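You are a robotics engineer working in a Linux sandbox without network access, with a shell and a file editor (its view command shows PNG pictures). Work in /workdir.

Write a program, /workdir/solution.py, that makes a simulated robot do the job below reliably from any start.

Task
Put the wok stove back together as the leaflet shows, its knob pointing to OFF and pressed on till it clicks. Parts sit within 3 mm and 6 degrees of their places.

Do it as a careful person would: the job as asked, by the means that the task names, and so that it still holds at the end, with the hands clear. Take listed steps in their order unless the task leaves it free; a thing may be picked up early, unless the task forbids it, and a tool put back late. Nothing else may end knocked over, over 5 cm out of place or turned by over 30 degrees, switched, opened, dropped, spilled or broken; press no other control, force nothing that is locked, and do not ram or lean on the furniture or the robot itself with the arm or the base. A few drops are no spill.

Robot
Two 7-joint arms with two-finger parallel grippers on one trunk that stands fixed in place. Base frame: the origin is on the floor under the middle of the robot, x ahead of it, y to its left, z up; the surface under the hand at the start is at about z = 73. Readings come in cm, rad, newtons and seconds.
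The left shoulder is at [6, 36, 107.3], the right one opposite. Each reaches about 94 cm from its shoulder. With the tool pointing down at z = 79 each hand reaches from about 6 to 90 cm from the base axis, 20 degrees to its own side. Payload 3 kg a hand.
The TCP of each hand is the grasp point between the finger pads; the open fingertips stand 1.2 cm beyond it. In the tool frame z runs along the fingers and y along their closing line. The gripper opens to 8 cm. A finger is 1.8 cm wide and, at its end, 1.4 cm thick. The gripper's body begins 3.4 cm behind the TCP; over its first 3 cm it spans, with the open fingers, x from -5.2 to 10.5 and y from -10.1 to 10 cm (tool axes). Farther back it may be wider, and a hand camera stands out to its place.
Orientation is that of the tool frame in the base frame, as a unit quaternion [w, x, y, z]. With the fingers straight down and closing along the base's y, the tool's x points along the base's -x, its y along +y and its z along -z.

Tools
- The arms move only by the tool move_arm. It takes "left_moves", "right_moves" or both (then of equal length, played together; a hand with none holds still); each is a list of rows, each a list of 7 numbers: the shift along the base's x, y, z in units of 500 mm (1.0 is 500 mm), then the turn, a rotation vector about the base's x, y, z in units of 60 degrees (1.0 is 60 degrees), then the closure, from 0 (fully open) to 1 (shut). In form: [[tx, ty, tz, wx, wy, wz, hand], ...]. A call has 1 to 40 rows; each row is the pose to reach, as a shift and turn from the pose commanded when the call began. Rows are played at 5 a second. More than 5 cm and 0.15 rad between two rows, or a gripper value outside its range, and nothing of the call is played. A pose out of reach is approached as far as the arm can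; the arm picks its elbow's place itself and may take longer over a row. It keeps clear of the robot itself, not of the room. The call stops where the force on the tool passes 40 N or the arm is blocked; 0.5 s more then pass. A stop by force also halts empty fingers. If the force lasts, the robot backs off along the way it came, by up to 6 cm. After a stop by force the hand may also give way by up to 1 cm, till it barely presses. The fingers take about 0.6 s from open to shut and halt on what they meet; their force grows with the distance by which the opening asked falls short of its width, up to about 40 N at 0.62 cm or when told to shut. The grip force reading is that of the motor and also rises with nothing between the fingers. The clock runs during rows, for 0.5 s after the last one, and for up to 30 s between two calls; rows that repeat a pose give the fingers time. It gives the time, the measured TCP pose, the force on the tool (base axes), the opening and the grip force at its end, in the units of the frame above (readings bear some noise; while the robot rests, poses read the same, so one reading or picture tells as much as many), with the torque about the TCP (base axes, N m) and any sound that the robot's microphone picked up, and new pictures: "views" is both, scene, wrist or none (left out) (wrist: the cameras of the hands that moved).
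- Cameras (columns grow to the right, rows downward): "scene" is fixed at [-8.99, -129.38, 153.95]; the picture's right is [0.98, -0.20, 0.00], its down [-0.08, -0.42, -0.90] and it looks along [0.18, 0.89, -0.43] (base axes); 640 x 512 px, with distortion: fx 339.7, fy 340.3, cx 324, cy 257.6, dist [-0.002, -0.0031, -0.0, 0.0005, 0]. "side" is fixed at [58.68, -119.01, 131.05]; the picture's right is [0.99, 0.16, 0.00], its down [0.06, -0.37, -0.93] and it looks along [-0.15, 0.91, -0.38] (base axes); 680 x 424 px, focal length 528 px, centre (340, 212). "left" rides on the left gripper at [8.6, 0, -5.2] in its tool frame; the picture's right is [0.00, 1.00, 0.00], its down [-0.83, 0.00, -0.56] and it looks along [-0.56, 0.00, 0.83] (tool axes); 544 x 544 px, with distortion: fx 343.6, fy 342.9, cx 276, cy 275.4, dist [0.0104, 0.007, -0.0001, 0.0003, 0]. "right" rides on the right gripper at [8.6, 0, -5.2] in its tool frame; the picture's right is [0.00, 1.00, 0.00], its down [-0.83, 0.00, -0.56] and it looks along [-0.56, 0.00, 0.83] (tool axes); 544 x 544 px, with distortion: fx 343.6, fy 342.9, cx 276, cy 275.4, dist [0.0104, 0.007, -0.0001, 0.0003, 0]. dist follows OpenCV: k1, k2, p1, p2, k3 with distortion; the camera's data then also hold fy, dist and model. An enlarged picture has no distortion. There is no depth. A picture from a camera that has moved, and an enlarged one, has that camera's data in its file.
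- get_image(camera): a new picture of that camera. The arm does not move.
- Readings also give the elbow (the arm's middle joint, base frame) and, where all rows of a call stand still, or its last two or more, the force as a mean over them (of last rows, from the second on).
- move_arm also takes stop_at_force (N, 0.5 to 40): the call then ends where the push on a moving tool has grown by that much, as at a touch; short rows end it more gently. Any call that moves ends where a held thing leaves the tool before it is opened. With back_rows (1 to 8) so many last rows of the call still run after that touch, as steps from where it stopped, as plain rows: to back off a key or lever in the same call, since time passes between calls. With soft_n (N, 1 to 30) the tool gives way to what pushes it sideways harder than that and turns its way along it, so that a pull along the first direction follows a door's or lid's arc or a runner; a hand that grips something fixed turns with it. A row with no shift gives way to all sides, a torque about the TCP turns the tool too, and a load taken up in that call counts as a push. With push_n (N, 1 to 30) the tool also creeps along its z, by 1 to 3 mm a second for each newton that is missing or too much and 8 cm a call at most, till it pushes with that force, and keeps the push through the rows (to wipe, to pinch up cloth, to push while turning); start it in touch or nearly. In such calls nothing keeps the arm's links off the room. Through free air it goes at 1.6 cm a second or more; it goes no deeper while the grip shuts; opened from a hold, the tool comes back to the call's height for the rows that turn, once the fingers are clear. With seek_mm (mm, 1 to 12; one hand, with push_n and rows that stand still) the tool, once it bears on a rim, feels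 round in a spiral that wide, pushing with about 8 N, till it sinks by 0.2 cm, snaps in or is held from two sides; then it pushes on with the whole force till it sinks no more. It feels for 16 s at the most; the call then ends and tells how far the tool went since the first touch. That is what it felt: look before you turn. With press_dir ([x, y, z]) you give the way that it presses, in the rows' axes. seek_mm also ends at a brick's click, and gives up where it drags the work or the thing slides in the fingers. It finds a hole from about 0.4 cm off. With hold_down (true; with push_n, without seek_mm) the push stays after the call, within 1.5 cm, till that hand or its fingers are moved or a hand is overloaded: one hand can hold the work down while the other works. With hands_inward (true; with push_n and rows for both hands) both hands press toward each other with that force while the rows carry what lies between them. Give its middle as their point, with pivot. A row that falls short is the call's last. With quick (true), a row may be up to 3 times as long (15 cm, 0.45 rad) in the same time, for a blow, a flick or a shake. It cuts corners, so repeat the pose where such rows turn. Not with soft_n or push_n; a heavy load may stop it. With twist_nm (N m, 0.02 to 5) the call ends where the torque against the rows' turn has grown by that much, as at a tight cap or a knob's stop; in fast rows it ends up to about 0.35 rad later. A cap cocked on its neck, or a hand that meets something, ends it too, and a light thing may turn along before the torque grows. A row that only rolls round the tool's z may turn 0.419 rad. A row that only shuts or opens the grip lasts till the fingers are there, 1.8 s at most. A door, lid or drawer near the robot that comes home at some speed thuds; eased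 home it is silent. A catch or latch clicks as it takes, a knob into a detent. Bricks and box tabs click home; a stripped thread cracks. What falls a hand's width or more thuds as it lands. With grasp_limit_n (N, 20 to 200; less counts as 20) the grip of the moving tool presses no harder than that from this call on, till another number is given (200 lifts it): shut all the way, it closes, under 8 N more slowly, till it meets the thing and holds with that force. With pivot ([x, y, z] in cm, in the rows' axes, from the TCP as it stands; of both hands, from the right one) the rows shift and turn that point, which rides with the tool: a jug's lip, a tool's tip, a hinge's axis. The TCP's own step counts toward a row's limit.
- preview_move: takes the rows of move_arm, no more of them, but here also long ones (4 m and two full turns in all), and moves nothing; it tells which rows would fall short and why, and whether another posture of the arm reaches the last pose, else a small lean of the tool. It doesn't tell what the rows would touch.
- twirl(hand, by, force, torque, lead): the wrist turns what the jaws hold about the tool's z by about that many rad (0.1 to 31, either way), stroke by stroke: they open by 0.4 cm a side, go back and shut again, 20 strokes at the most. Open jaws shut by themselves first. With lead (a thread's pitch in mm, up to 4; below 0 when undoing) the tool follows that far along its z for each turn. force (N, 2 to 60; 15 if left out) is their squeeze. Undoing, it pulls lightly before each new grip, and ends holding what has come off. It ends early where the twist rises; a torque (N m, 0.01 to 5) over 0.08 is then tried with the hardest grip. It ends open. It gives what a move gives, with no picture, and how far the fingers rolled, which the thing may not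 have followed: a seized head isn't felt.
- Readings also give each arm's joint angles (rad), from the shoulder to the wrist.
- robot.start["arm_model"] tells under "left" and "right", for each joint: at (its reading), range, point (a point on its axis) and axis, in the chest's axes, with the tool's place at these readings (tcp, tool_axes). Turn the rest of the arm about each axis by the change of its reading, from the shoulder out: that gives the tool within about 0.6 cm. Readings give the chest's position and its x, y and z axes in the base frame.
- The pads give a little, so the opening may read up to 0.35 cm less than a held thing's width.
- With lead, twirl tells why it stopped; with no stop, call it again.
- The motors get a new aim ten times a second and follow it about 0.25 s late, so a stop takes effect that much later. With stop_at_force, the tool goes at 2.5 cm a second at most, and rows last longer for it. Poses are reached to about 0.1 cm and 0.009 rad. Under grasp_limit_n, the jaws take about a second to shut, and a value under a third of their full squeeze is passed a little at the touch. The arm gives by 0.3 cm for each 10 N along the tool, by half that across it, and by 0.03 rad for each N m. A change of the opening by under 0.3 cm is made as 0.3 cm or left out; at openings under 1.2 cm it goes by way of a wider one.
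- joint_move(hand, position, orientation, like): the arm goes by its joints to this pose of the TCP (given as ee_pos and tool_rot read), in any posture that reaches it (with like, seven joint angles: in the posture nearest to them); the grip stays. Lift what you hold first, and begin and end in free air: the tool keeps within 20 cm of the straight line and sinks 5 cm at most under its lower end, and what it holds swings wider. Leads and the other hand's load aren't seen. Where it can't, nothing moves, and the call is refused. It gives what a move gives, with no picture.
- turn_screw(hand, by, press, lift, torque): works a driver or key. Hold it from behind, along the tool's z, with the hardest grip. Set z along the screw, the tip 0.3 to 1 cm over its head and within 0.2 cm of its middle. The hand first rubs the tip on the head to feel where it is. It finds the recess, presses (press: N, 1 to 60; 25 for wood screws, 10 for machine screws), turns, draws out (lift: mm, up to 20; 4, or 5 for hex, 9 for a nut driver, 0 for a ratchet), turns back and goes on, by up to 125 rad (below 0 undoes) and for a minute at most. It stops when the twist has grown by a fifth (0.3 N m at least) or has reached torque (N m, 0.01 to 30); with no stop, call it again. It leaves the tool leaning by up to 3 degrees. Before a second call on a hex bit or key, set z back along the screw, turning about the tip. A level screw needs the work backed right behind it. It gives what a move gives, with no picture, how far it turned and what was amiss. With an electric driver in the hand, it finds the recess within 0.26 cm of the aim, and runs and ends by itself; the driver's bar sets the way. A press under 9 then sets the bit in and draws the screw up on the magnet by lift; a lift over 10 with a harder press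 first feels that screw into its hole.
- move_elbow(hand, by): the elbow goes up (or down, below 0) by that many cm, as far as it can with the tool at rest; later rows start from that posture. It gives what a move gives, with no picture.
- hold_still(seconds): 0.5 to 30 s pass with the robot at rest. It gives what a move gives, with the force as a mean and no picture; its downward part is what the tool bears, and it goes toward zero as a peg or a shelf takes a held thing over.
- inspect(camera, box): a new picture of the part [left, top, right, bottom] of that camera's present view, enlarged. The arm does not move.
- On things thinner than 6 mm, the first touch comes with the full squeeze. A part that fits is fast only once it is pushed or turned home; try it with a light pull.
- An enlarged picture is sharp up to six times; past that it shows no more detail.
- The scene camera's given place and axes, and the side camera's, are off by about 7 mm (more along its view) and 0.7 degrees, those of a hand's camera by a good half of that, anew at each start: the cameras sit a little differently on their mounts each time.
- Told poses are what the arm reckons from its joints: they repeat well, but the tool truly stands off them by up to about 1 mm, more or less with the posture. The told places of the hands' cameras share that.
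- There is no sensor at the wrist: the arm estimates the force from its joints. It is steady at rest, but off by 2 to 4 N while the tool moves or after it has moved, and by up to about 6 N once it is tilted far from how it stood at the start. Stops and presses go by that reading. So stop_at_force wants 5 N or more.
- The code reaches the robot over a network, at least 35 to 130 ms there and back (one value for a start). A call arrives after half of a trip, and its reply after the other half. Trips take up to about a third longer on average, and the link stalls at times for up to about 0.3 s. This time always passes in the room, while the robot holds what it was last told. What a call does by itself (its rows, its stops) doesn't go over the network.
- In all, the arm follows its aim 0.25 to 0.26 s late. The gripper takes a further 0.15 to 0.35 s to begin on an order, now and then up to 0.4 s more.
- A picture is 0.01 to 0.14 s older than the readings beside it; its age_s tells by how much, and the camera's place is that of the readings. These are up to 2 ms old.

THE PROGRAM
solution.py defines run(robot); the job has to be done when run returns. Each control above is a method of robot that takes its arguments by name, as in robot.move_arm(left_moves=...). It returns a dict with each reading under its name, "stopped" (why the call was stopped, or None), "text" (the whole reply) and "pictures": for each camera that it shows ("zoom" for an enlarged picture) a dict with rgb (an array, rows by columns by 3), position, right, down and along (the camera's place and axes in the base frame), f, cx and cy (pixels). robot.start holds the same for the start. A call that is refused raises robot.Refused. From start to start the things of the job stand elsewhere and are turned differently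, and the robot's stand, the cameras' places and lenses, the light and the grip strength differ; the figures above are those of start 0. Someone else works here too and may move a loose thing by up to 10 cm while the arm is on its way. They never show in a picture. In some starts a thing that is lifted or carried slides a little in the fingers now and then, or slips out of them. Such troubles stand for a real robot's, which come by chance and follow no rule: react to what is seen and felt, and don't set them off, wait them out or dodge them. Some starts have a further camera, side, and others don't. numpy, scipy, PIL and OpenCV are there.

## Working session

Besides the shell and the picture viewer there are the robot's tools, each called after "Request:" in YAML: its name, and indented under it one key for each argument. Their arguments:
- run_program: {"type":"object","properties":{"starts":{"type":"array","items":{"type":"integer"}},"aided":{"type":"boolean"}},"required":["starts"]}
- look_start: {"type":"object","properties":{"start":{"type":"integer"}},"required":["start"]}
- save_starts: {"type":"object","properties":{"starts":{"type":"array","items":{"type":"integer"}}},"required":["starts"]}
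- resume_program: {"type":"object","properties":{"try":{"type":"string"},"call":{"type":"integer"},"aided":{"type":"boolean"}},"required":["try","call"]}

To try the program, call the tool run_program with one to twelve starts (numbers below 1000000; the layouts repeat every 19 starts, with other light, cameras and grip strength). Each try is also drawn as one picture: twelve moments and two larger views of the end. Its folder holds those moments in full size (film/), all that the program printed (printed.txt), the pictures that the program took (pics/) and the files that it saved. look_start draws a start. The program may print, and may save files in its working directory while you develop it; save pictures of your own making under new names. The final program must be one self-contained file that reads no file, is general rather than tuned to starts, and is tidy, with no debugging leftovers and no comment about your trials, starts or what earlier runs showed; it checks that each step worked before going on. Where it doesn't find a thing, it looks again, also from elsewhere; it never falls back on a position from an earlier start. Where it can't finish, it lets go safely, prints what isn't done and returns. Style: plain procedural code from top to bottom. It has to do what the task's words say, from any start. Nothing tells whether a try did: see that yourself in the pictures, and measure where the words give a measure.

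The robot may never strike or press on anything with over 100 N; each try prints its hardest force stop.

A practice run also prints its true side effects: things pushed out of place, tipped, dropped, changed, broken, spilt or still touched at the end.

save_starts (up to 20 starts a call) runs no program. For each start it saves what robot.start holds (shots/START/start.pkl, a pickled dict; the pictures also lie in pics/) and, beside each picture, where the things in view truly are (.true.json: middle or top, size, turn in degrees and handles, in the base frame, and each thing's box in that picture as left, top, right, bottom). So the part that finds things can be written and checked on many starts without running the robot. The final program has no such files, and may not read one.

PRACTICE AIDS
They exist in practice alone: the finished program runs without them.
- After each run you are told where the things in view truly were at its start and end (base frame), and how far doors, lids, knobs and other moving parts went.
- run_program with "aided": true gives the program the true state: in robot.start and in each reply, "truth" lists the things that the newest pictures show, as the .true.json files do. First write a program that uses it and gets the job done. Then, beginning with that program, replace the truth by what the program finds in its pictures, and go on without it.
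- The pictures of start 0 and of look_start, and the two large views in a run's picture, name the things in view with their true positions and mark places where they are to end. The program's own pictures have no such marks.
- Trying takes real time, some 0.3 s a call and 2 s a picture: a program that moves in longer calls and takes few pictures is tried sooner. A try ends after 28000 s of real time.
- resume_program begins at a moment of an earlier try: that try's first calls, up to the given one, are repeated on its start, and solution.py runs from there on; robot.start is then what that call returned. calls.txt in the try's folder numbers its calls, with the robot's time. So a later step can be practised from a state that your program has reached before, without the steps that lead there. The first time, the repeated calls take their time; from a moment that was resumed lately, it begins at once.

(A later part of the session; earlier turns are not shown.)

```bash
cd /workdir; cat dev/src/g_*.py
```

```text
# ---------------------------------------------------------------- handling the parts

def take_hold(job, item, stops):
    """Closes in on a part, measuring it anew on the way, and grips it. Gives the arm that holds it, or None."""
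    for distance in (11, 4):
        plan = plan_move(job, item, stops) or plan_move(job, item, [])
        if plan is None:
            return None
        arm = plan.arm
        grip(arm, plan.width + APPROACH_SLACK if distance < 5 else OPEN)
        planned = item.pose @ plan.grasp
        stand_off = within_reach(arm, backed_off(job, planned, distance), 0.4)
        if not (go(job, arm, stand_off) and seen_again(job, arm, item)):
            job.failed_grasps.append(planned)
            return None
    if tilt_of(plan.grasp @ inverse(planned) @ item.pose) > 12:
        return None
    goal = item.pose @ plan.grasp
    near = backed_off(job, goal, 3)
    glide(arm, near, 1)
    glide(arm, goal, 0.4, stop_at_force=14)
    if np.linalg.norm((arm.tool - goal)[:3, 3]) < 0.35:
        grip(arm, 0)
        if abs(arm.opening - plan.width) < 0.45:
            if item.kind.reversible and plan.grasp[2, 2] > 0:
                item.pose = item.pose @ overturned(item.kind.shape)
            arm.load = SimpleNamespace(item=item, pose=inverse(arm.tool) @ item.pose, width=plan.width, lay=item.pose)
            forget(item)
            return arm
        grip(arm, plan.width + APPROACH_SLACK)
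    glide(arm, near, 1)
    job.failed_grasps.append(goal)
    return None


def pick_up(job, item, stops):
    arm = take_hold(job, item, stops)
    if arm:
        glide(arm, raised(arm.aim, 2.5), 0.6)
    return arm


def measure_load(arm):
    """Measures how the part sits in the fingers."""
    kind, guess = arm.load.item.kind, arm.tool @ arm.load.pose
    pose = measure_held(look(arm, thing(kind.shape, guess, 1.8)), kind, guess, arm.tool)
    if pose is not None:
        arm.load.pose = inverse(arm.tool) @ pose


def measure_stove(job, arm):
    """Measures the stove in the same camera and posture as the held part, so that their errors cancel.

    One view tells its heading poorly, so that is changed only if the stove has clearly been pushed.
    """
    view, others = look(arm), screens(job)[1:] + held_by(arm)
    stove, score = refit_stove(view, arm.stove, others, 0.6, (0,), SLIDING)
    if score < 0.65:
        pushed, better = refit_stove(view, arm.stove, others, 3, range(-6, 7, 2), LEVEL)
        if better > max(score + 0.12, 0.65):
            stove, score, push = pushed, better, pushed @ inverse(arm.stove)
            for each in job.arms:
                each.stove = push @ each.stove
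    job.stove = stove if score > 0.5 else arm.stove


def steer(arm, goal):
    """Brings the held part's foot to its goal more exactly than the joints' friction would."""
    foot = arm.load.pose[:3, 3]
    glide(arm, goal, 0.5)
    for _ in range(4):
        miss = (carry(goal, foot) - carry(arm.tool, foot)) * [1, 1, 0]
        if np.linalg.norm(miss) < 0.02:
            break
        play(arm, [shift(*0.6 * miss) @ arm.aim] * 2)


def beside(arm, pose):
    """A support's dark foot and the hole for it show well only side by side."""
    return shift(*2.8 * pose[:3, 1] * np.sign(pose[:3, 1] @ (arm.shoulder - pose[:3, 3]))) @ pose


def hover(job, arm, slot):
    """Holds the part over its seat, or another slot, till it is measured to be in line. Gives the tool's goal."""
    item, kind = arm.load.item, arm.load.item.kind
    for looks in range(6):
        place = job.stove @ raised(item.seat, kind.glides) if slot is None else slot
        if not kind.keyed:
            place = place @ turn("z", heading_of((inverse(place) @ arm.tool @ arm.load.pose)[:3, 0]))
        goal = pose_for(job, arm, alike(kind, place), arm.aim)
        if goal is None:
            return None
        over = raised(beside(arm, goal) if kind is SUPPORT else goal, kind.entry + (1.0 if looks else 2.0))
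        if looks and np.linalg.norm((over - arm.tool)[:3, 3]) < 0.5 and tilt_of(inverse(over) @ arm.tool) < 3:
            return goal
        if not (go(job, arm, raised(over, 0.5)) and glide(arm, over)):
            return None
        measure_load(arm)
        if slot is None:
            measure_stove(job, arm)
    return None


def press(arm, goal, force):
    """Pushes down ever harder, keeping the tool over its goal, till something snaps in or the push is firm."""
    for _ in range(25):
        aside = ((goal - arm.tool)[:3, 3] + 0.01 * arm.force) * [1, 1, 0]
        step = np.clip(0.015 * (force + 1 - arm.force[2]), 0.08, 0.25)
        free = play(arm, [shift(*0.6 * aside - step * UP) @ arm.aim] * 2)
        if not free or arm.snapped or arm.force[2] > force or (goal - arm.tool)[2, 3] > 0.35:
            break
    glide(arm, raised(goal, (arm.tool - goal)[2, 3]))


def lower(arm, goal):
    """Lowers the held part into a seat. Gives how far short of it the part stopped."""
    kind = arm.load.item.kind
    arm.snapped = False
    steer(arm, raised(goal, kind.entry + 0.25))
    glide(arm, raised(arm.aim, -kind.entry - 0.35), 0.15, stop_at_force=10)
    if (arm.tool - goal)[2, 3] > 0.8 * kind.entry:
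        play(arm, [arm.aim] * 5, push_n=12, seek_mm=3, press_dir=[0, 0, -1])
    short = (arm.tool - goal)[2, 3]
    if short < 0.8 * kind.entry and (short > 0.12 or kind.tight):
        press(arm, goal, kind.tight or 15)
    return (arm.tool - goal)[2, 3]


def let_go(arm):
    """Opens the fingers just enough to clear the part, and wide only once they are above it."""
    load, arm.load = arm.load, None
    grip(arm, load.width + load.item.kind.slack)
    load.item.pose = arm.tool @ load.pose
    glide(arm, raised(arm.aim, 4), 0.8)
    grip(arm, OPEN)
    glide(arm, raised(arm.aim, 3))


def put_down(job, arm, slot=None):
    """Sets the held part into its seat, or another slot, and lets go. Tells whether it went in."""
    entry = arm.load.item.kind.entry
    for _ in range(4):
        goal = hover(job, arm, slot)
        if goal is None:
            break
        if lower(arm, goal) < max(0.2, entry - 1.0):
            let_go(arm)
            return True
        glide(arm, raised(goal, entry + 1.0), 0.5)
    return False


def stand_on_board(job, arm, attitude):
    """Sets the held part down on a free place of the board, if the hand can. Tells whether it could."""
    attitude = grounded(arm.load.item.kind.shape, attitude)
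    for place in free_places(job, arm.load.item):
        goal = pose_for(job, arm, [pose @ attitude for pose in spun(place)], arm.aim)
        if goal is not None and go(job, arm, raised(goal, 3)):
            glide(arm, raised(goal, -2.0), 0.2, stop_at_force=8)
            let_go(arm)
            return True
    return False


def hand_over(job, giver, stops):
    """Holds out a part's top side for the other hand to take. Gives the arm that holds it in the end."""
    item = giver.load.item
    place = shift(58, 0, job.stove[2, 3] + 21) @ turn("x", (45 if item.kind is SUPPORT else 90) * giver.side)
    goal = pose_for(job, giver, spun(place), giver.aim)
    if goal is None or not go(job, giver, goal):
        return giver
    measure_load(giver)
    job.giving_hand = hand_at(giver.tool, giver.opening)
    item.pose = giver.tool @ giver.load.pose
    taker = take_hold(job, item, stops)
    item.pose, job.giving_hand = None, []
    if taker is None:
        return giver
    giver.load = None
    grip(giver, giver.opening + 1.5)
    glide(giver, giver.aim @ shift(0, 0, -10), 1)
    measure_load(taker)
    return taker


def free_holders(job, item):
    """The empty holders, either way round, nearest to a support's last place first."""
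    solid = [one for one in screens(job) if one.shape is not HOLDER]
    holders = [holder for holder in job.holders if clearance([thing(SUPPORT.shape, holder)], solid) > 0.3]
    holders.sort(key=lambda holder: np.linalg.norm((holder - item.last_seen)[:2, 3]))
    return [holder @ turn("z", degrees) for degrees in (0, 180) for holder in holders]


def set_aside(job, arm):
    """Puts the held part where it can be taken anew: a support into a holder, else upright on the board if it can."""
    item = arm.load.item
    if item.kind is SUPPORT and any(put_down(job, arm, slot) for slot in free_holders(job, item)):
        return
    # A drum that is let go on its rim, leaning by 40 degrees, settles on its foot.
    leaning = spin(np.radians(40) * unit(np.cross(UP, inverse(arm.load.pose)[:3, 2])))
    if stand_on_board(job, arm, np.eye(4)) or item.kind in (CROWN, KNOB) and stand_on_board(job, arm, leaning):
        return
    arm = hand_over(job, arm, [spun(place) for place in free_places(job, item)[:1]])
    if not (stand_on_board(job, arm, np.eye(4)) or stand_on_board(job, arm, arm.load.lay)):
        raise Stuck(f"there is no way to set the {item.kind.name} down")


# ---------------------------------------------------------------- parts that no hand can take

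def drag_poses(job, arm, track):
    """The tool's poses that take the held support's foot along a track, turning with the arm; or None."""
    best, limit = None, np.inf
    for degrees in range(0, 360, 10):
        places = [point @ turn("z", degrees + heading_of(point[:3, 3] - arm.shoulder)) for point in track]
        costs, poses = zip(*[best_pose(job, arm, arm.load.item, [place], inverse(arm.load.pose), 1.0, arm.aim, least=0)
                             for place in places])
        if sum(costs) < limit:
            best, limit = poses, sum(costs)
    return best


def drag_track(job, item, height):
    """Places at some height in a part's hole, from where it is to the stove's left, away from the leaflet."""
    along, start = job.stove[:3, :3] @ [0.08, 1, 0], item.pose[:3, 3] + height * UP
    return [shift(*start + far * along) for far in np.linspace(0, 26 - carry(inverse(job.stove), start)[1], 12)]


def hook_and_drag(job, arm, item):
    """Lowers the held support's foot into a part's hole and pulls the part along."""
    for looks in range(6):
        poses = drag_poses(job, arm, drag_track(job, item, 1.4))
        if poses is None:
            return
        if looks:
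            steer(arm, raised(poses[0], 1.7))
            glide(arm, raised(arm.aim, -1.7), 0.15, stop_at_force=7)
            if (arm.tool - poses[0])[2, 3] < 0.4:
                glide(arm, poses[-1], 0.5, stop_at_force=12)
                item.pose = shift(*(arm.tool @ arm.load.pose)[:2, 3], item.pose[2, 3])
                glide(arm, raised(arm.aim, 3), 0.4)
                return
            glide(arm, raised(poses[0], 2.5), 0.5)
        if not go(job, arm, raised(beside(arm, poses[0]), 2.5)):
            return
        measure_load(arm)
        if not seen_again(job, arm, item):
            return


def drag_out(job, item):
    """Gets a part out from behind the stove, where no hand can take it, with a support for a hook."""
    if clearance([thing(item.kind.shape, place) for place in drag_track(job, item, 0)], screens(job, item)) < 0.3:
        raise Stuck(f"the {item.kind.name} can neither be reached nor dragged out")
    hook = next(other for other in job.items if other.kind is SUPPORT)
    locate(job, hook)
    arm = pick_up(job, hook, [spun(place) for place in drag_track(job, item, 0.9)[::11]])
    if arm is not None:
        hook_and_drag(job, arm, item)
        set_aside(job, arm)


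def nudge_poses(rim, lean):
    """Poses in which a flat side of the shut fingers touches a point of a rim; the rim's x points outward."""
    by_edge = [rim @ turn("y", -lean) @ shift(0.9, 0, 0.6) @ turn("z", degrees) for degrees in (0, 180)]
    by_back = [rim @ turn("x", side * lean) @ shift(1.45, 0, 0.6) @ turn("z", degrees)
               for side in (1, -1) for degrees in (90, -90)]
    return [pose @ DOWN for pose in by_edge + by_back]


def push_along(job, arm, start, end):
    """Lowers the shut fingers to one pose, pushes gently to another and takes them away."""
    grip(arm, 0)
    if go(job, arm, raised(start, 3)):
        far = np.linalg.norm((end - start)[:3, 3])
        if glide(arm, start, 0.4, stop_at_force=8):
            glide(arm, end, max(far / 15, 0.1), stop_at_force=8)
        glide(arm, shift(*0.6 / far * (start - end)[:3, 3]) @ arm.aim, 0.2)
        glide(arm, raised(arm.aim, 7), 1)
    grip(arm, OPEN)


def dislodge(job, item):
    """Pushes a part that has fallen beside the stove towards more room."""
    shape, rims = item.kind.shape, []
    for point, _, *faces in carry_edges(item.pose, shape.edges[::len(shape.edges) // 70]):
        outward, level = min(faces, key=lambda face: abs(face[2])), level_at(job, *point[:2])
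        rim = shift(*point[:2], max(point[2] - 0.3, level + 1)) @ turn("z", heading_of(outward))
        moved = shift(*-5 * rim[:3, 0]) @ item.pose
        if point[2] < level + 3 and level_at(job, *moved[:2, 3]) >= level:
            rims.append((rim, clearance([thing(shape, moved)], screens(job, item))))
    for (rim, _), lean, arm in product(ranked(rims), (0, 20, 40), job.arms):
        start = best_pose(job, arm, None, nudge_poses(rim @ shift(0.7, 0, 0), lean), np.eye(4), 0, arm.aim)[1]
        if start is not None:
            track = [shift(*-far * rim[:3, 0]) @ start for far in (2, 4, 5.7)]
            if all(strain(arm, pose, start) + crowding(job, item, pose, 0, 0.12) < 10 for pose in track):
                push_along(job, arm, start, track[-1])
                return


def make_room(job, item):
    """For a part that no hand can take: takes its like instead, clears the way to it, or drags or pushes it out."""
    for other in [one for one in job.items if one is not item and not one.seated and one.pose is not None]:
        without = SimpleNamespace(**{**vars(job), "items": [one for one in job.items if one is not other]})
        if other.kind is item.kind and plan_move(job, other, []):
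            item.pose, item.astray, other.pose, other.astray = other.pose, other.astray, item.pose, item.astray
            return
        near = np.linalg.norm((other.pose - item.pose)[:3, 3]) < 16
        if near and other.kind is not SUPPORT and plan_move(without, item, []):
            arm = pick_up(job, other, [])
            if arm:
                set_aside(job, arm)
            return
    x, y, _ = carry(inverse(job.stove), item.pose[:3, 3])
    if item.kind is CROWN and x > 12 and abs(y) < 22:
        drag_out(job, item)
        return
    if item.astray:
        dislodge(job, item)
    forget(item)


# ---------------------------------------------------------------- the job

def is_seated(job, item, limit=0.28):
    off = inverse(job.stove @ item.seat) @ item.pose
    turned = abs(heading_of(off[:3, 0])) if item.kind.keyed else 0
    return np.linalg.norm(off[:3, 3]) < limit and tilt_of(off) < 4 and turned < 4


def press_with_tips(arm, item):
    """Presses a part home with the shut fingers, from where the hand stands over it."""
    grip(arm, 0)
    top = item.pose[2, 3] + height_of(item.kind.shape)
    glide(arm, raised(arm.aim, top + 1.8 - arm.aim[2, 3]), 1)
    glide(arm, raised(arm.aim, -1.0), 0.15, stop_at_force=8)
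    press(arm, arm.tool, 35)
    glide(arm, raised(arm.aim, 5))
    grip(arm, OPEN)


def nudge(job, item):
    """Pushes a ring that lies off its seat to the middle; straight, or else along the gap between two supports."""
    shape, off = item.kind.shape, carry(inverse(job.stove), item.pose[:3, 3])[:2]
    for heading, lean, arm in product((heading_of(off), 90 * round(heading_of(off) / 90)), range(0, 41, 10), job.arms):
        rim = arm.stove @ item.seat @ turn("z", heading) @ shift(radius_of(shape) - 0.08, 0, height_of(shape))
        goal = best_pose(job, arm, item, nudge_poses(rim, lean), np.eye(4), 0, arm.aim)[1]
        if goal is not None:
            push_along(job, arm, shift(*(np.linalg.norm(off) + 0.4) * rim[:3, 0]) @ goal, goal)
            return


def check_rings(job):
    """The rings sit loosely on shallow steps and may shift. The upper one is then pushed back, or is to go on anew."""
    arm = max(job.arms, key=away_from_rest)
    for item in [item for item in job.items if item.seated and item.kind in LOOSE_RINGS][-1:]:
        seat = job.stove @ item.seat
        for yaw, limit in (0, 0.18), (30, 0.18), (-30, 0.22), (0, 0.28):
            go(job, arm, viewpoint(arm, seat[:3, 3], 24, yaw, 5))
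            measure_stove(job, arm)
            item.pose = sight(job, arm, item, job.stove @ item.seat, resting=False)
            if item.pose is not None and is_seated(job, item, limit):
                return
            if item.pose is not None and np.linalg.norm((item.pose - seat)[:3, 3]) < 1.5 and limit < 0.28:
                nudge(job, item)
        item.seated, item.astray, item.last_seen = False, True, seat


def crown_in_the_way(job, item):
    """The crown, if it has to come off before this part can go on. A ring that leans on it is taken away first."""
    crown = next(one for one in job.items if one.kind in (CROWN, CAPPED_CROWN))
    pose = pose_of(job, crown)
    if item.kind in LOOSE_RINGS and pose is not None and np.linalg.norm((pose - job.stove @ crown.seat)[:3, 3]) < 3:
        leaning = gap_between(thing(item.kind.shape, item.pose), thing(crown.kind.shape, pose)) < 1.5
        if not leaning or plan_move(job, item, []) is None:
            return crown
    return None


def take_off(job, crown):
    """Sets the crown aside, with its cap if that is in."""
    if any(one.kind is CENTRE_CAP and one.seated for one in job.items):
        crown.kind, job.items = CAPPED_CROWN, [one for one in job.items if one.kind is not CENTRE_CAP]
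    crown.pose, crown.seated = pose_of(job, crown), False
    arm = pick_up(job, crown, [])
    if arm:
        set_aside(job, arm)
    crown.astray = crown.pose is None


def try_to_install(job, item):
    """One go at taking a part to its seat; what comes of it is checked in a picture."""
    for other in job.items:
        if other is item or other.astray:
            locate(job, other)
    crown = crown_in_the_way(job, item)
    if crown:
        take_off(job, crown)
        return
    if plan_move(job, item, []) is None:
        make_room(job, item)
        return
    stops = [alike(item.kind, job.stove @ raised(item.seat, item.kind.glides))]
    arm = pick_up(job, item, stops)
    if arm is None:
        return
    held_low_down = item.kind is SUPPORT and inverse(arm.load.pose)[2, 3] < 5.5
    if held_low_down:
        arm = hand_over(job, arm, stops)
    pointer_unseen = item.kind is KNOB and tilt_of(item.last_seen) > 45
    if pointer_unseen or not put_down(job, arm):
        set_aside(job, arm)
        check_rings(job)
        return
    item.pose = job.stove @ item.seat if item.kind is SUPPORT else raised(item.pose, -item.kind.glides)
    item.astray = False
    if item.kind is KNOB and not arm.snapped:
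        press_with_tips(arm, item)
    if seen_again(job, arm, item, resting=False):
        item.seated = is_seated(job, item) and (arm.snapped or item.kind is not KNOB)
    else:
        item.astray = True


def assemble(job):
    """Works on the first part in the leaflet's order that isn't seated, till all are."""
    while not all(item.seated for item in job.items):
        item = next(item for item in job.items if not item.seated)
        if item.tries == 12:
            raise Stuck(f"the {item.kind.name} could not be brought into its seat")
        item.tries += 1
        with suppress(Dropped):
            try_to_install(job, item)
        if item.seated and item.kind not in LOOSE_RINGS:
            check_rings(job)


def stand_clear(job):
    """Lowers whatever is still held till it rests, lets go of it and takes both hands away."""
    for arm in job.arms:
        if arm.load:
            with suppress(Dropped):
                glide(arm, raised(arm.aim, -40), 0.3, stop_at_force=8)
                let_go(arm)
    for arm in job.arms:
        go(job, arm, rest_pose(arm))


def run(robot):
    items = [SimpleNamespace(kind=kind, seat=seat, pose=None, last_seen=shift(66, 0, TABLE_GUESS),
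                             seated=False, astray=False, tries=0)
             for kind in LEAFLET_ORDER for seat in kind.seats]
    job = SimpleNamespace(arms=[make_arm(robot, hand) for hand in HANDS],
                          stove=None, board=None, holders=[], giving_hand=[], failed_grasps=[], items=items)
    try:
        locate_stove(job)
        for arm, station in zip(job.arms, STATIONS):
            calibrate(job, arm)
            survey(job, station)
        assemble(job)
    except (Stuck, robot.Refused) as trouble:
        left_over = ", ".join(item.kind.name for item in job.items if not item.seated)
        print(f"Not done: {trouble}. Still to go on: {left_over or 'nothing else'}.")
    stand_clear(job)
```

```bash
cd /workdir; cat dev/ringtest.py; cat dev/debug.py; cat dev/odd.py; cut -c1-170 runs/069_start20/log.txt | tail -120
```

```text
@_wrap('assemble')
def _(old,job):
    global check_rings
    rng=np.random.default_rng(int(1e5*job.stove[0,3])%10000)
    everything=job.items; cap=everything[3]; n=int(rng.choice([0,0,1,2,4])); _say('TEST supports',n)
    real=check_rings; check_rings=lambda job: None
    def only(keep):
        for i in everything:
            if not any(i is k for k in keep) and not i.seated:
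                locate(job,i); i.true_seat,i.seat,i.seated=i.seat,inverse(job.stove)@i.pose,True
    only(everything[:3]+everything[4:6+n]); old(job)
    cap.seat,cap.seated=cap.true_seat,False
    arm=None
    while not arm:
        locate(job,cap)
        with suppress(Dropped): arm=pick_up(job,cap,[])
    for _ in range(300):
        a=rng.uniform(0,360); r=rng.uniform(1.5,6.5)
        place=job.stove@turn('z',a)@shift(r,0,7.2)@turn('y',rng.uniform(0,25))
        if clearance([thing(cap.kind.shape,place)],scenery(job))<0.2: place=raised(place,3)
        if clearance([thing(cap.kind.shape,place)],scenery(job))<0.2: continue
        goal=pose_for(job,arm,spun(place),arm.aim)
        if goal is not None and go(job,arm,goal): break
    _say('DROPPED on purpose ring cap %.0f %.1f'%(a,r)); let_go(arm); cap.seated=True
    check_rings=real; check_rings(job); old(job)
import pickle,time,functools
np.set_printoptions(precision=2,suppress=True,linewidth=190)
DBG=SimpleNamespace(n=0,calls=0,job=None,clock=0,save=True,force=0)
_LOG=open('log.txt','w')
def _say(*a): print('[%d %.0fs]'%(DBG.calls,DBG.clock),*a,file=_LOG,flush=True)
def _p(P): return 'None' if P is None else '%s t%.1f h%.1f'%(P[:3,3],tilt_of(P),heading_of(P[:3,0]))
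def _draw(view,items,name):
    im=(255*(view.rgb/255.)**(1/1.3)).astype(np.uint8)
    for shape,pose,others in items:
        for u in project(view,visible_edges(view,shape,pose,others)[0]):
            cv2.circle(im,(int(u[0]*16),int(u[1]*16)),12,(0,255,0),-1,cv2.LINE_AA,4)
    cv2.imwrite('d%03d_%s.jpg'%(DBG.calls,name.replace(' ','_')),im[::-1,::-1,::-1])
_NAMES={id(v):k for k,v in list(globals().items()) if k.isupper() and hasattr(v,'edges')}
_NAMES.update({id(k.shape):k.name for k in (*LEAFLET_ORDER,CAPPED_CROWN)})
def _keep(view,name,guess,pose,others,**k):
    p=view.raw[0]; q={a:p[a] for a in('f','cx','cy')}; q['png']=cv2.imencode('.png',p['rgb'])[1]
    arm=DBG.arm
    pickle.dump(dict(picture=q,camera=view.camera,tool=arm.tool,opening=arm.opening,hand=arm.hand,name=name,guess=guess,pose=pose,held=arm.load is not None,
        others=[(_NAMES.get(id(o.shape)),o.pose,o.margin) for o in others],**k),open('v%03d_%s.pkl'%(DBG.calls,name.replace(' ','_')),'wb'))
def _wrap(name):
    def deco(f):
        old=globals()[name]
        globals()[name]=lambda *a,**k: f(old,*a,**k)
    return deco
class _Robot:
    def __init__(s,r): s.r=r; s.start=r.start; s.Refused=r.Refused
    def __getattr__(s,n):
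        f=getattr(s.r,n)
        def g(**k):
            r=f(**k); DBG.calls+=1; DBG.clock=r.get('clock',DBG.clock)
            if r.get('stopped') : _say('STOP',r['stopped'],{h:r[h+'_force'] for h in HANDS if h+'_moves' in k})
            for key in r:
                if 'out of reach' in key: _say('SHORT',key[:5],str(r[key])[:120])
                if 'sound' in key or 'hear' in key: _say('SOUND',key,r[key])
            return r
        return g
@_wrap('run')
def _(old,robot): t=time.process_time(); old(_Robot(robot)); _say('cpu',round(time.process_time()-t))
@_wrap('make_view')
def _(old,picture,camera,in_front):
    v=old(picture,camera,in_front); v.raw=(picture,camera,in_front[0].pose); return v
@_wrap('look')
def _(old,arm,*a,**k): DBG.arm=arm; return old(arm,*a,**k)
@_wrap('polish')
def _(old,*a,**k):
    r=old(*a,**k); DBG.scores.append(round(r[1],2)); DBG.poses.append(r); return r
def _m(old,view,kind,guess,others,*a,**k):
    DBG.scores=[]; DBG.poses=[]; r=old(view,kind,guess,others,*a)
    if k: others=[]
    if not DBG.poses:
        Q=guess if r is None else r; DBG.poses=[(Q,0)]; DBG.scores=[round(fit([view],kind.shape,Q,others,FINE[3:])[1],2)]
    P=best_of(DBG.poses)[0] if r is None else r
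    _say('  measure',kind.name,DBG.scores,'OK' if r is not None else 'NO',_p(P),'moved',(P-guess)[:3,3],'%.1fdeg'%tilt_of(inverse(guess)@P))
    _keep(view,kind.name,guess,P,others,standing=not k.get('held'),score=max(DBG.scores))
    _draw(view,[(kind.shape,P,others)],kind.name)
    return r
_wrap('measure')(_m)
_wrap('measure_held')(lambda *a: _m(*a,held=True))
@_wrap('feel_plate')
def _(old,job,arm): z=job.stove[2,3]; old(job,arm); _say('rise %.2f'%(job.stove[2,3]-z))
@_wrap('refit_stove')
def _(old,view,pose,others,*a):
    r=old(view,pose,others,*a)
    if others: _keep(view,'stove',pose,r[0],others)
    if others: _say('  stove %.2f'%r[1],_p(r[0]),'moved',(r[0]-pose)[:3,3]); _draw(view,[(STOVE,r[0],others)],'stove')
    return r
@_wrap('calibrate')
def _(old,job,arm): DBG.job=job; old(job,arm); _say('calibrated',arm.hand,_p(job.stove),arm.mount_error[:3,3])
@_wrap('survey')
def _(old,job,station): _say('survey',station); old(job,station); _say('missing',[i.kind.name for i in job.items if i.pose is None])
@_wrap('plan_move')
def _(old,job,item,seat,*a):
    t=time.process_time(); r=old(job,item,seat,*a)
    if r is None: _say('plan',item.kind.name,None)
    else:
        P=item.pose@r.grasp
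        _say('plan',item.kind.name,r.arm.hand,'w%.1f'%r.width,'cost %.1f yaw %.0f lean %.0f'%(0,yaw_of(r.arm,P),180-tilt_of(r.grasp)),r.grasp[:3,3],'reach %.1f (%.1fs)'%(spare_reach(r.arm,P),time.process_time()-t))
    return r
@_wrap('pick_up')
def _(old,job,item,*a):
    r=old(job,item,*a); _say('PICKED' if r else 'PICK FAILED',item.kind.name,r and r.opening); return r
@_wrap('lower')
def _(old,arm,goal,*a):
    r=old(arm,goal,*a); _say('lower short %.2f'%r,'off',(inverse(goal@arm.load.pose)@arm.tool@arm.load.pose)[:3,3],'yaw %.0f reach %.1f'%(yaw_of(arm,goal),spare_reach(arm,goal))); return r
@_wrap('press')
def _(old,arm,goal,*a):
    DBG.trace=[]; r=old(arm,goal,*a); _say('press',' '.join('%s%s'%((t-goal)[:3,3],f) for t,f in DBG.trace[-3:]),len(DBG.trace)); return r
DBG.trace=[]
@_wrap('play')
def _(old,arm,*a,**k):
    o=arm.opening
    try: r=old(arm,*a,**k)
    except Dropped: _say('DROPPED at',_p(arm.tool),'picked at',DBG.picked); raise
    DBG.trace.append((arm.tool,arm.force))
    if arm.load is None: DBG.picked=arm.tool[:3,3]
    if arm.load is not None and abs(o-arm.opening)>0.06 and arm.asked==0: _say('OPENING CHANGED',o,arm.opening,_p(arm.tool))
    return r
@_wrap('is_seated')
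def _(old,job,item,*a):
    r=old(job,item,*a); _say('SEATED' if r else 'NOT SEATED',item.kind.name,_p(inverse(job.stove@item.seat)@item.pose)); return r
def _note(name):
    @_wrap(name)
    def _(old,*a,**k):
        _say('BEGIN',name); r=old(*a,**k); _say('END',name,r); return r
for _n in('make_room','take_off','unwind','stand_on_board','set_aside','hook_and_drag','drag_out','press_with_tips','nudge','dislodge','push_along'): _note(_n)
@_wrap('hand_over')
def _(old,job,arm,stops): _say('BEGIN hand_over',arm.hand); r=old(job,arm,stops); _say('END hand_over',r.hand); return r
@_wrap('rummage')
def _(old,job,item,*station):
    DBG.wide=True; DBG.item=item; t=time.process_time(); old(job,item,*station); DBG.wide=False; _say('END rummage',item.kind.name,np.array(station),_p(item.pose),'%.0fs'%(time.process_time()-t))
@_wrap('view_from')
def _(old,job,station):
    arm,view=old(job,station)
    if getattr(DBG,'wide',0): _keep(view,'wide '+DBG.item.kind.name,None,None,scenery(job),station=station,stove=job.stove,board=job.board)
    return arm,view
import sys,glob,re,numpy as np
for d in sorted(glob.glob('/workdir/runs/%s*'%sys.argv[1])):
    L=(open(d+'/printed.txt').read()+open(d+'/log.txt').read()).split('\n'); s=int(d.split('start')[1]); print('==',d[14:],'layout',s%19,L[-2][:40] if len(L)>1 else '')
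    started=False; nos=0
    for l in L:
        if ' plan ' in l: started=True
        show=False
        if not l.startswith('['): show=bool(l.strip())
        elif any(k in l for k in('STOP','FAILED','NOT SEATED','None','CHANGED','DROPPED','SHORT','END ')): show=True
        elif 'SOUND' in l: show='snap' not in l
        elif started and 'survey' in l: show=True
        elif started and ' measure ' in l:
            m=np.array(re.search(r'moved \[(.*?)\]',l).group(1).split(),float); deg=float(re.search(r'([\d.]+)deg',l).group(1))
            show=' NO ' in l or np.linalg.norm(m)>0.7 or deg>3
        elif ' stove ' in l: show=float(l.split('stove ')[1][:4])<0.56
        elif 'lower short' in l: show=abs(float(l.split('short ')[1].split()[0]))>0.15
        if show and 'END check_rings True' not in l: print('  ',l.replace('stopped in row','row').replace('the force on the tool changed by as much as was asked; the commanded pose now lies on the row\'s line, as far along as the tool got','force')[:190])
    if not any('snap' in l for l in L): print('   !! no snap')
[239 384s] PICKED wok support 1.0
[243 391s]   measure wok support [0.85] OK [79.65 -6.3  84.96] t1.0 h-45.4 moved [ 0.18 -0.07 -0.03] 0.8deg
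[244 391s]   stove 0.84 [74.2   3.03 81.24] t0.0 h-0.1 moved [-0.04  0.01  0.  ]
[247 395s]   measure wok support [0.84] OK [79.4  -6.17 84.04] t0.1 h-45.0 moved [-0.01  0.02 -0.01] 0.1deg
[248 395s]   stove 0.85 [74.22  3.05 81.24] t0.0 h-0.1 moved [-0.02  0.04  0.  ]
[253 404s] lower short -0.07 off [ 0.05 -0.05 -0.07] yaw -45 reach 3.8
[258 410s]   measure wok support [0.77] OK [81.31 -4.14 81.24] t0.0 h-45.0 moved [-0.12  0.02 -0.  ] 0.0deg
[258 410s] SEATED wok support [-0.1  -0.06 -0.  ] t0.0 h0.0
[258 410s] plan wok support left w1.0 cost 0.0 yaw 0 lean 0 [0. 0. 7.] reach 20.9 (0.0s)
[258 410s] plan wok support left w1.0 cost 0.0 yaw 0 lean 10 [0.   0.   7.14] reach 24.1 (0.2s)
[261 417s]   measure wok support [0.81] OK [64.92 27.97 74.24] t0.0 h-0.2 moved [-0.04 -0.04 -0.  ] 0.0deg
[261 417s] plan wok support left w1.0 cost 0.0 yaw -0 lean 10 [0.   0.   7.14] reach 24.2 (0.2s)
[264 421s]   measure wok support [0.84] OK [64.88 27.99 74.24] t0.0 h-0.2 moved [-0.04  0.02 -0.  ] 0.0deg
[268 428s] PICKED wok support 1.0
[271 433s]   measure wok support [0.82] OK [79.63 12.22 85.01] t0.8 h44.8 moved [ 0.15 -0.04 -0.04] 0.7deg
[272 433s]   stove 0.76 [74.22  2.96 81.24] t0.0 h-0.0 moved [-0.02 -0.06 -0.  ]
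[275 437s]   measure wok support [0.84] OK [79.5  12.16 84.03] t0.2 h45.2 moved [0.03 0.04 0.02] 0.1deg
[276 437s]   stove 0.77 [74.23  2.98 81.24] t0.0 h-0.1 moved [-0.01 -0.04 -0.  ]
[278 443s] lower short -0.03 off [ 0.01  0.01 -0.03] yaw 45 reach 2.5
[283 449s]   measure wok support [0.83] OK [81.4  10.14 81.24] t0.0 h44.9 moved [-0.06 -0.04 -0.  ] 0.0deg
[283 449s] SEATED wok support [-0.07  0.01 -0.  ] t0.0 h-0.0
[283 449s] plan ring cap right w2.4 cost 0.0 yaw 0 lean 0 [ 0.   -4.19  1.65] reach 16.8 (0.3s)
[288 462s]   measure ring cap [0.83] OK [ 68.73 -30.52  74.13] t0.2 h0.3 moved [-0.07  0.03  0.03] 0.1deg
[288 462s] plan ring cap right w2.4 cost 0.0 yaw 0 lean 0 [-0.    4.19  1.45] reach 16.2 (0.2s)
[291 467s]   measure ring cap [0.09, 0.1] NO [ 68.1  -30.13  74.28] t4.8 h-2.0 moved [-0.63  0.4   0.16] 4.7deg
[291 467s] PICK FAILED ring cap None
[291 467s] survey (66, -22, 0, -15)
[295 474s]   measure ring cap [0.81] OK [ 76.99 -30.9   74.04] t0.3 h-0.3 moved [ 0.24 -0.02 -0.19] 0.3deg
[295 474s] missing []
[295 474s] plan ring cap right w2.4 cost 0.0 yaw -0 lean 0 [ 0.   -4.19  1.65] reach 8.8 (0.3s)
[298 481s]   measure ring cap [0.82] OK [ 76.93 -30.88  74.1 ] t0.3 h-0.2 moved [-0.05  0.02  0.06] 0.2deg
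[298 481s] plan ring cap right w2.4 cost 0.0 yaw -0 lean 0 [ 0.   -4.19  1.65] reach 8.9 (0.3s)
[301 486s]   measure ring cap [0.85] OK [ 76.91 -30.88  74.12] t0.2 h0.1 moved [-0.02 -0.01  0.02] 0.1deg
[305 494s] PICKED ring cap 2.39
[307 500s] DROPPED on purpose ring cap 198 3.1
[313 508s]   stove 0.74 [74.06  2.92 81.14] t0.0 h-0.1 moved [ 0.03  0.   -0.  ]
[314 508s]   measure ring cap [0.34, 0.44] NO [74.35  3.01 82.72] t6.0 h1.4 moved [ 0.3   0.09 -1.52] 6.0deg
[316 511s]   stove 0.75 [74.04  2.94 81.14] t0.0 h-0.2 moved [ 0.01  0.02 -0.  ]
[317 511s]   measure ring cap [0.35, 0.38] NO [73.61  1.88 83.95] t11.3 h-0.1 moved [-0.43 -1.06 -0.29] 11.3deg
[319 515s]   stove 0.71 [74.02  2.94 81.14] t0.0 h-0.1 moved [-0.01  0.01 -0.  ]
[320 515s]   measure ring cap [0.34, 0.36] NO [73.35  4.12 84.3 ] t9.8 h0.1 moved [-0.67  1.19  0.06] 9.8deg
[322 518s]   stove 0.75 [74.01  2.92 81.14] t0.0 h-0.1 moved [-0.01 -0.   -0.  ]
[323 518s]   measure ring cap [0.44, 0.3] NO [74.88  2.99 82.87] t4.2 h1.0 moved [ 0.87  0.07 -1.37] 4.2deg
[329 534s]   measure ring cap [0.37, 0.7, 0.29] OK [69.34  2.09 84.92] t41.3 h-142.7 moved [-0.27 -0.08 -0.4 ] 2.7deg
[331 551s]   measure ring cap [0.73, 0.29] OK [69.38  2.1  84.91] t41.3 h-142.7 moved [ 0.03  0.02 -0.01] 0.0deg
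[331 551s] END rummage ring cap [74.23  2.98] [69.38  2.1  84.91] t41.3 h-142.7 17s
[331 551s] plan ring cap left w2.4 cost 0.0 yaw -206 lean 0 [-3.63 -2.1   1.45] reach 17.0 (0.4s)
[331 551s] plan ring cap left w2.4 cost 0.0 yaw -206 lean 0 [-3.63 -2.1   1.45] reach 17.0 (0.4s)
[331 551s] plan ring cap None
[331 551s] plan ring cap left w2.4 cost 0.0 yaw -206 lean 0 [-3.63 -2.1   1.45] reach 17.0 (0.4s)
[334 572s]   measure ring cap [0.82, 0.33] OK [69.4   2.07 85.  ] t41.4 h-143.6 moved [ 0.02 -0.03  0.09] 0.1deg
[334 572s] plan ring cap None
[334 572s] plan ring cap left w2.4 cost 0.0 yaw -207 lean 0 [-3.63 -2.1   1.45] reach 16.9 (0.1s)
[337 590s]   measure ring cap [0.78, 0.32] OK [69.42  2.05 85.  ] t41.4 h-144.4 moved [ 0.02 -0.02  0.01] 0.1deg
[341 597s] PICKED ring cap 2.29
[341 597s] BEGIN set_aside
[341 597s] BEGIN stand_on_board
[344 608s] STOP stopped in row 20 (left hand): the force on the tool changed by as much as was asked; the commanded pose now lies on the row's line, as far along as the t
[348 614s] END stand_on_board True
[348 614s] END set_aside None
[351 621s]   stove 0.76 [74.25  2.98 81.24] t0.0 h-0.1 moved [ 0.01 -0.03 -0.  ]
[352 621s]   measure flame ring [0.83] OK [74.47  3.1  83.59] t0.1 h1.0 moved [ 0.22  0.12 -0.05] 0.1deg
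[352 621s] NOT SEATED flame ring [ 0.22  0.12 -0.05] t0.1 h1.0
[352 621s] BEGIN nudge
[352 621s] END nudge None
[354 624s]   stove 0.77 [74.24  2.97 81.24] t0.0 h-0.1 moved [ 0.   -0.05 -0.  ]
[355 624s]   measure flame ring [0.83] OK [74.45  3.1  83.6 ] t0.1 h0.4 moved [ 0.2   0.13 -0.04] 0.1deg
[355 624s] NOT SEATED flame ring [ 0.2   0.13 -0.04] t0.1 h0.5
[355 624s] BEGIN nudge
[355 624s] END nudge None
[357 628s]   stove 0.76 [74.25  2.98 81.24] t0.0 h-0.1 moved [ 0.01 -0.03 -0.  ]
[358 628s]   measure flame ring [0.82] OK [74.46  3.09 83.61] t0.2 h1.4 moved [ 0.21  0.11 -0.03] 0.2deg
[358 628s] NOT SEATED flame ring [ 0.21  0.11 -0.03] t0.2 h1.5
[358 628s] BEGIN nudge
[358 628s] END nudge None
[360 631s]   stove 0.77 [74.22  2.99 81.24] t0.0 h-0.1 moved [-0.02 -0.03 -0.  ]
[361 631s]   measure flame ring [0.84] OK [74.43  3.1  83.6 ] t0.2 h0.8 moved [ 0.21  0.11 -0.04] 0.1deg
[361 631s] SEATED flame ring [ 0.21  0.11 -0.04] t0.1 h0.9
[361 631s] BEGIN take_off
[361 631s] plan crown with its cap left w4.7 cost 0.0 yaw -0 lean 0 [0.  0.  3.1] reach 4.9 (0.0s)
[364 635s]   measure crown with its cap [0.78] OK [74.35  3.08 84.23] t0.7 h0.3 moved [0.14 0.09 0.01] 0.7deg
[364 635s] plan crown with its cap left w4.7 cost 0.0 yaw 0 lean 0 [0.  0.  3.1] reach 4.6 (0.0s)
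[367 640s]   measure crown with its cap [0.77] OK [74.34  3.03 84.24] t0.4 h0.1 moved [-0.01 -0.05  0.01] 0.3deg
[371 647s] PICKED crown with its cap 4.58
[371 647s] BEGIN set_aside
[371 647s] BEGIN stand_on_board
[373 656s] STOP stopped in row 19 (left hand): the force on the tool changed by as much as was asked; the commanded pose now lies on the row's line, as far along as the t
[377 662s] END stand_on_board True
[377 662s] END set_aside None
[377 662s] END take_off None
[377 662s] plan ring cap left w2.4 cost 0.0 yaw -60 lean 0 [ 2.1  -3.63  1.45] reach 7.0 (0.1s)
[377 662s] plan ring cap left w2.4 cost 0.0 yaw -60 lean 0 [ 2.1  -3.63  1.45] reach 7.0 (1.2s)
[381 670s]   measure ring cap [0.75, 0.3] OK [82.36 33.09 74.2 ] t0.0 h-90.0 moved [ 0.11 -0.    0.06] 0.2deg
[381 670s] plan ring cap left w2.4 cost 0.0 yaw -60 lean 0 [ 2.1  -3.63  1.45] reach 6.9 (1.0s)
[384 676s]   measure ring cap [0.75, 0.32] OK [82.31 33.08 74.22] t0.1 h-91.3 moved [-0.05 -0.01  0.02] 0.1deg
[388 684s] PICKED ring cap 2.3
[392 690s]   measure ring cap [0.74] OK [74.17  3.15 87.  ] t0.5 h-91.1 moved [ 0.01  0.08 -0.02] 0.3deg
[393 690s]   stove 0.76 [74.21  3.04 81.24] t0.0 h-0.1 moved [-0.03  0.03 -0.  ]
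[396 694s]   measure ring cap [0.74] OK [74.19  3.12 85.98] t0.1 h-91.2 moved [-0.    0.01 -0.01] 0.1deg
[397 694s]   stove 0.71 [74.21  3.06 81.24] t0.0 h-0.1 moved [-0.03  0.05 -0.  ]
[403 702s] lower short -0.04 off [ 0.04 -0.   -0.03] yaw -61 reach 7.4
[408 709s]   measure ring cap [0.8] OK [74.22  3.01 84.27] t0.1 h-91.1 moved [ 0.   -0.02  0.07] 0.1deg
[408 709s] SEATED ring cap [ 0.01 -0.05 -0.07] t0.1 h-91.0
[408 709s] plan crown with its cap right w4.7 cost 0.0 yaw 45 lean 0 [ 0.  -0.   3.1] reach 22.1 (0.0s)
[408 709s] plan crown with its cap right w4.7 cost 0.0 yaw 45 lean 0 [ 0.  -0.   3.1] reach 22.1 (0.2s)
[413 721s]   measure crown with its cap [0.86] OK [ 61.03 -18.87  74.09] t0.9 h-59.7 moved [-0.15  0.05 -0.16] 1.0deg
[413 721s] plan crown with its cap right w4.7 cost 0.0 yaw 45 lean 0 [0.  0.  3.1] reach 22.3 (0.1s)
[416 726s]   measure crown with its cap [0.85] OK [ 61.02 -18.9   74.13] t0.8 h-59.8 moved [-0.01 -0.03  0.04] 0.1deg
[420 733s] PICKED crown with its cap 4.56
[424 740s]   measure crown with its cap [0.8] OK [74.21  3.12 87.93] t0.1 h-89.4 moved [0.02 0.05 0.04] 0.1deg
[425 740s]   stove 0.80 [74.04  2.94 81.14] t0.0 h-0.1 moved [ 0.01  0.01 -0.  ]
[428 743s]   measure crown with its cap [0.79] OK [73.99  2.93 86.76] t0.1 h-89.4 moved [-0.    0.   -0.04] 0.0deg
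[429 743s]   stove 0.82 [74.03  2.92 81.14] t0.0 h-0.1 moved [ 0.01  0.   -0.  ]
[432 749s] lower short -0.01 off [-0.    0.01 -0.01] yaw 16 reach 2.5
[437 755s]   measure crown with its cap [0.87] OK [74.04  2.94 84.11] t0.7 h-89.2 moved [ 0.02 -0.    0.18] 0.5deg
[437 755s] SEATED crown with its cap [ 0.01  0.02 -0.01] t0.8 h-89.0
[439 758s]   stove 0.78 [74.07  2.93 81.14] t0.0 h-0.1 moved [ 0.04  0.01 -0.  ]
[440 758s]   measure ring cap [0.78] OK [73.98  2.9  84.19] t0.1 h-0.4 moved [-0.09 -0.03 -0.05] 0.1deg
[440 758s] SEATED ring cap [-0.09 -0.03 -0.05] t0.1 h-0.2
[443 766s] cpu 111
```

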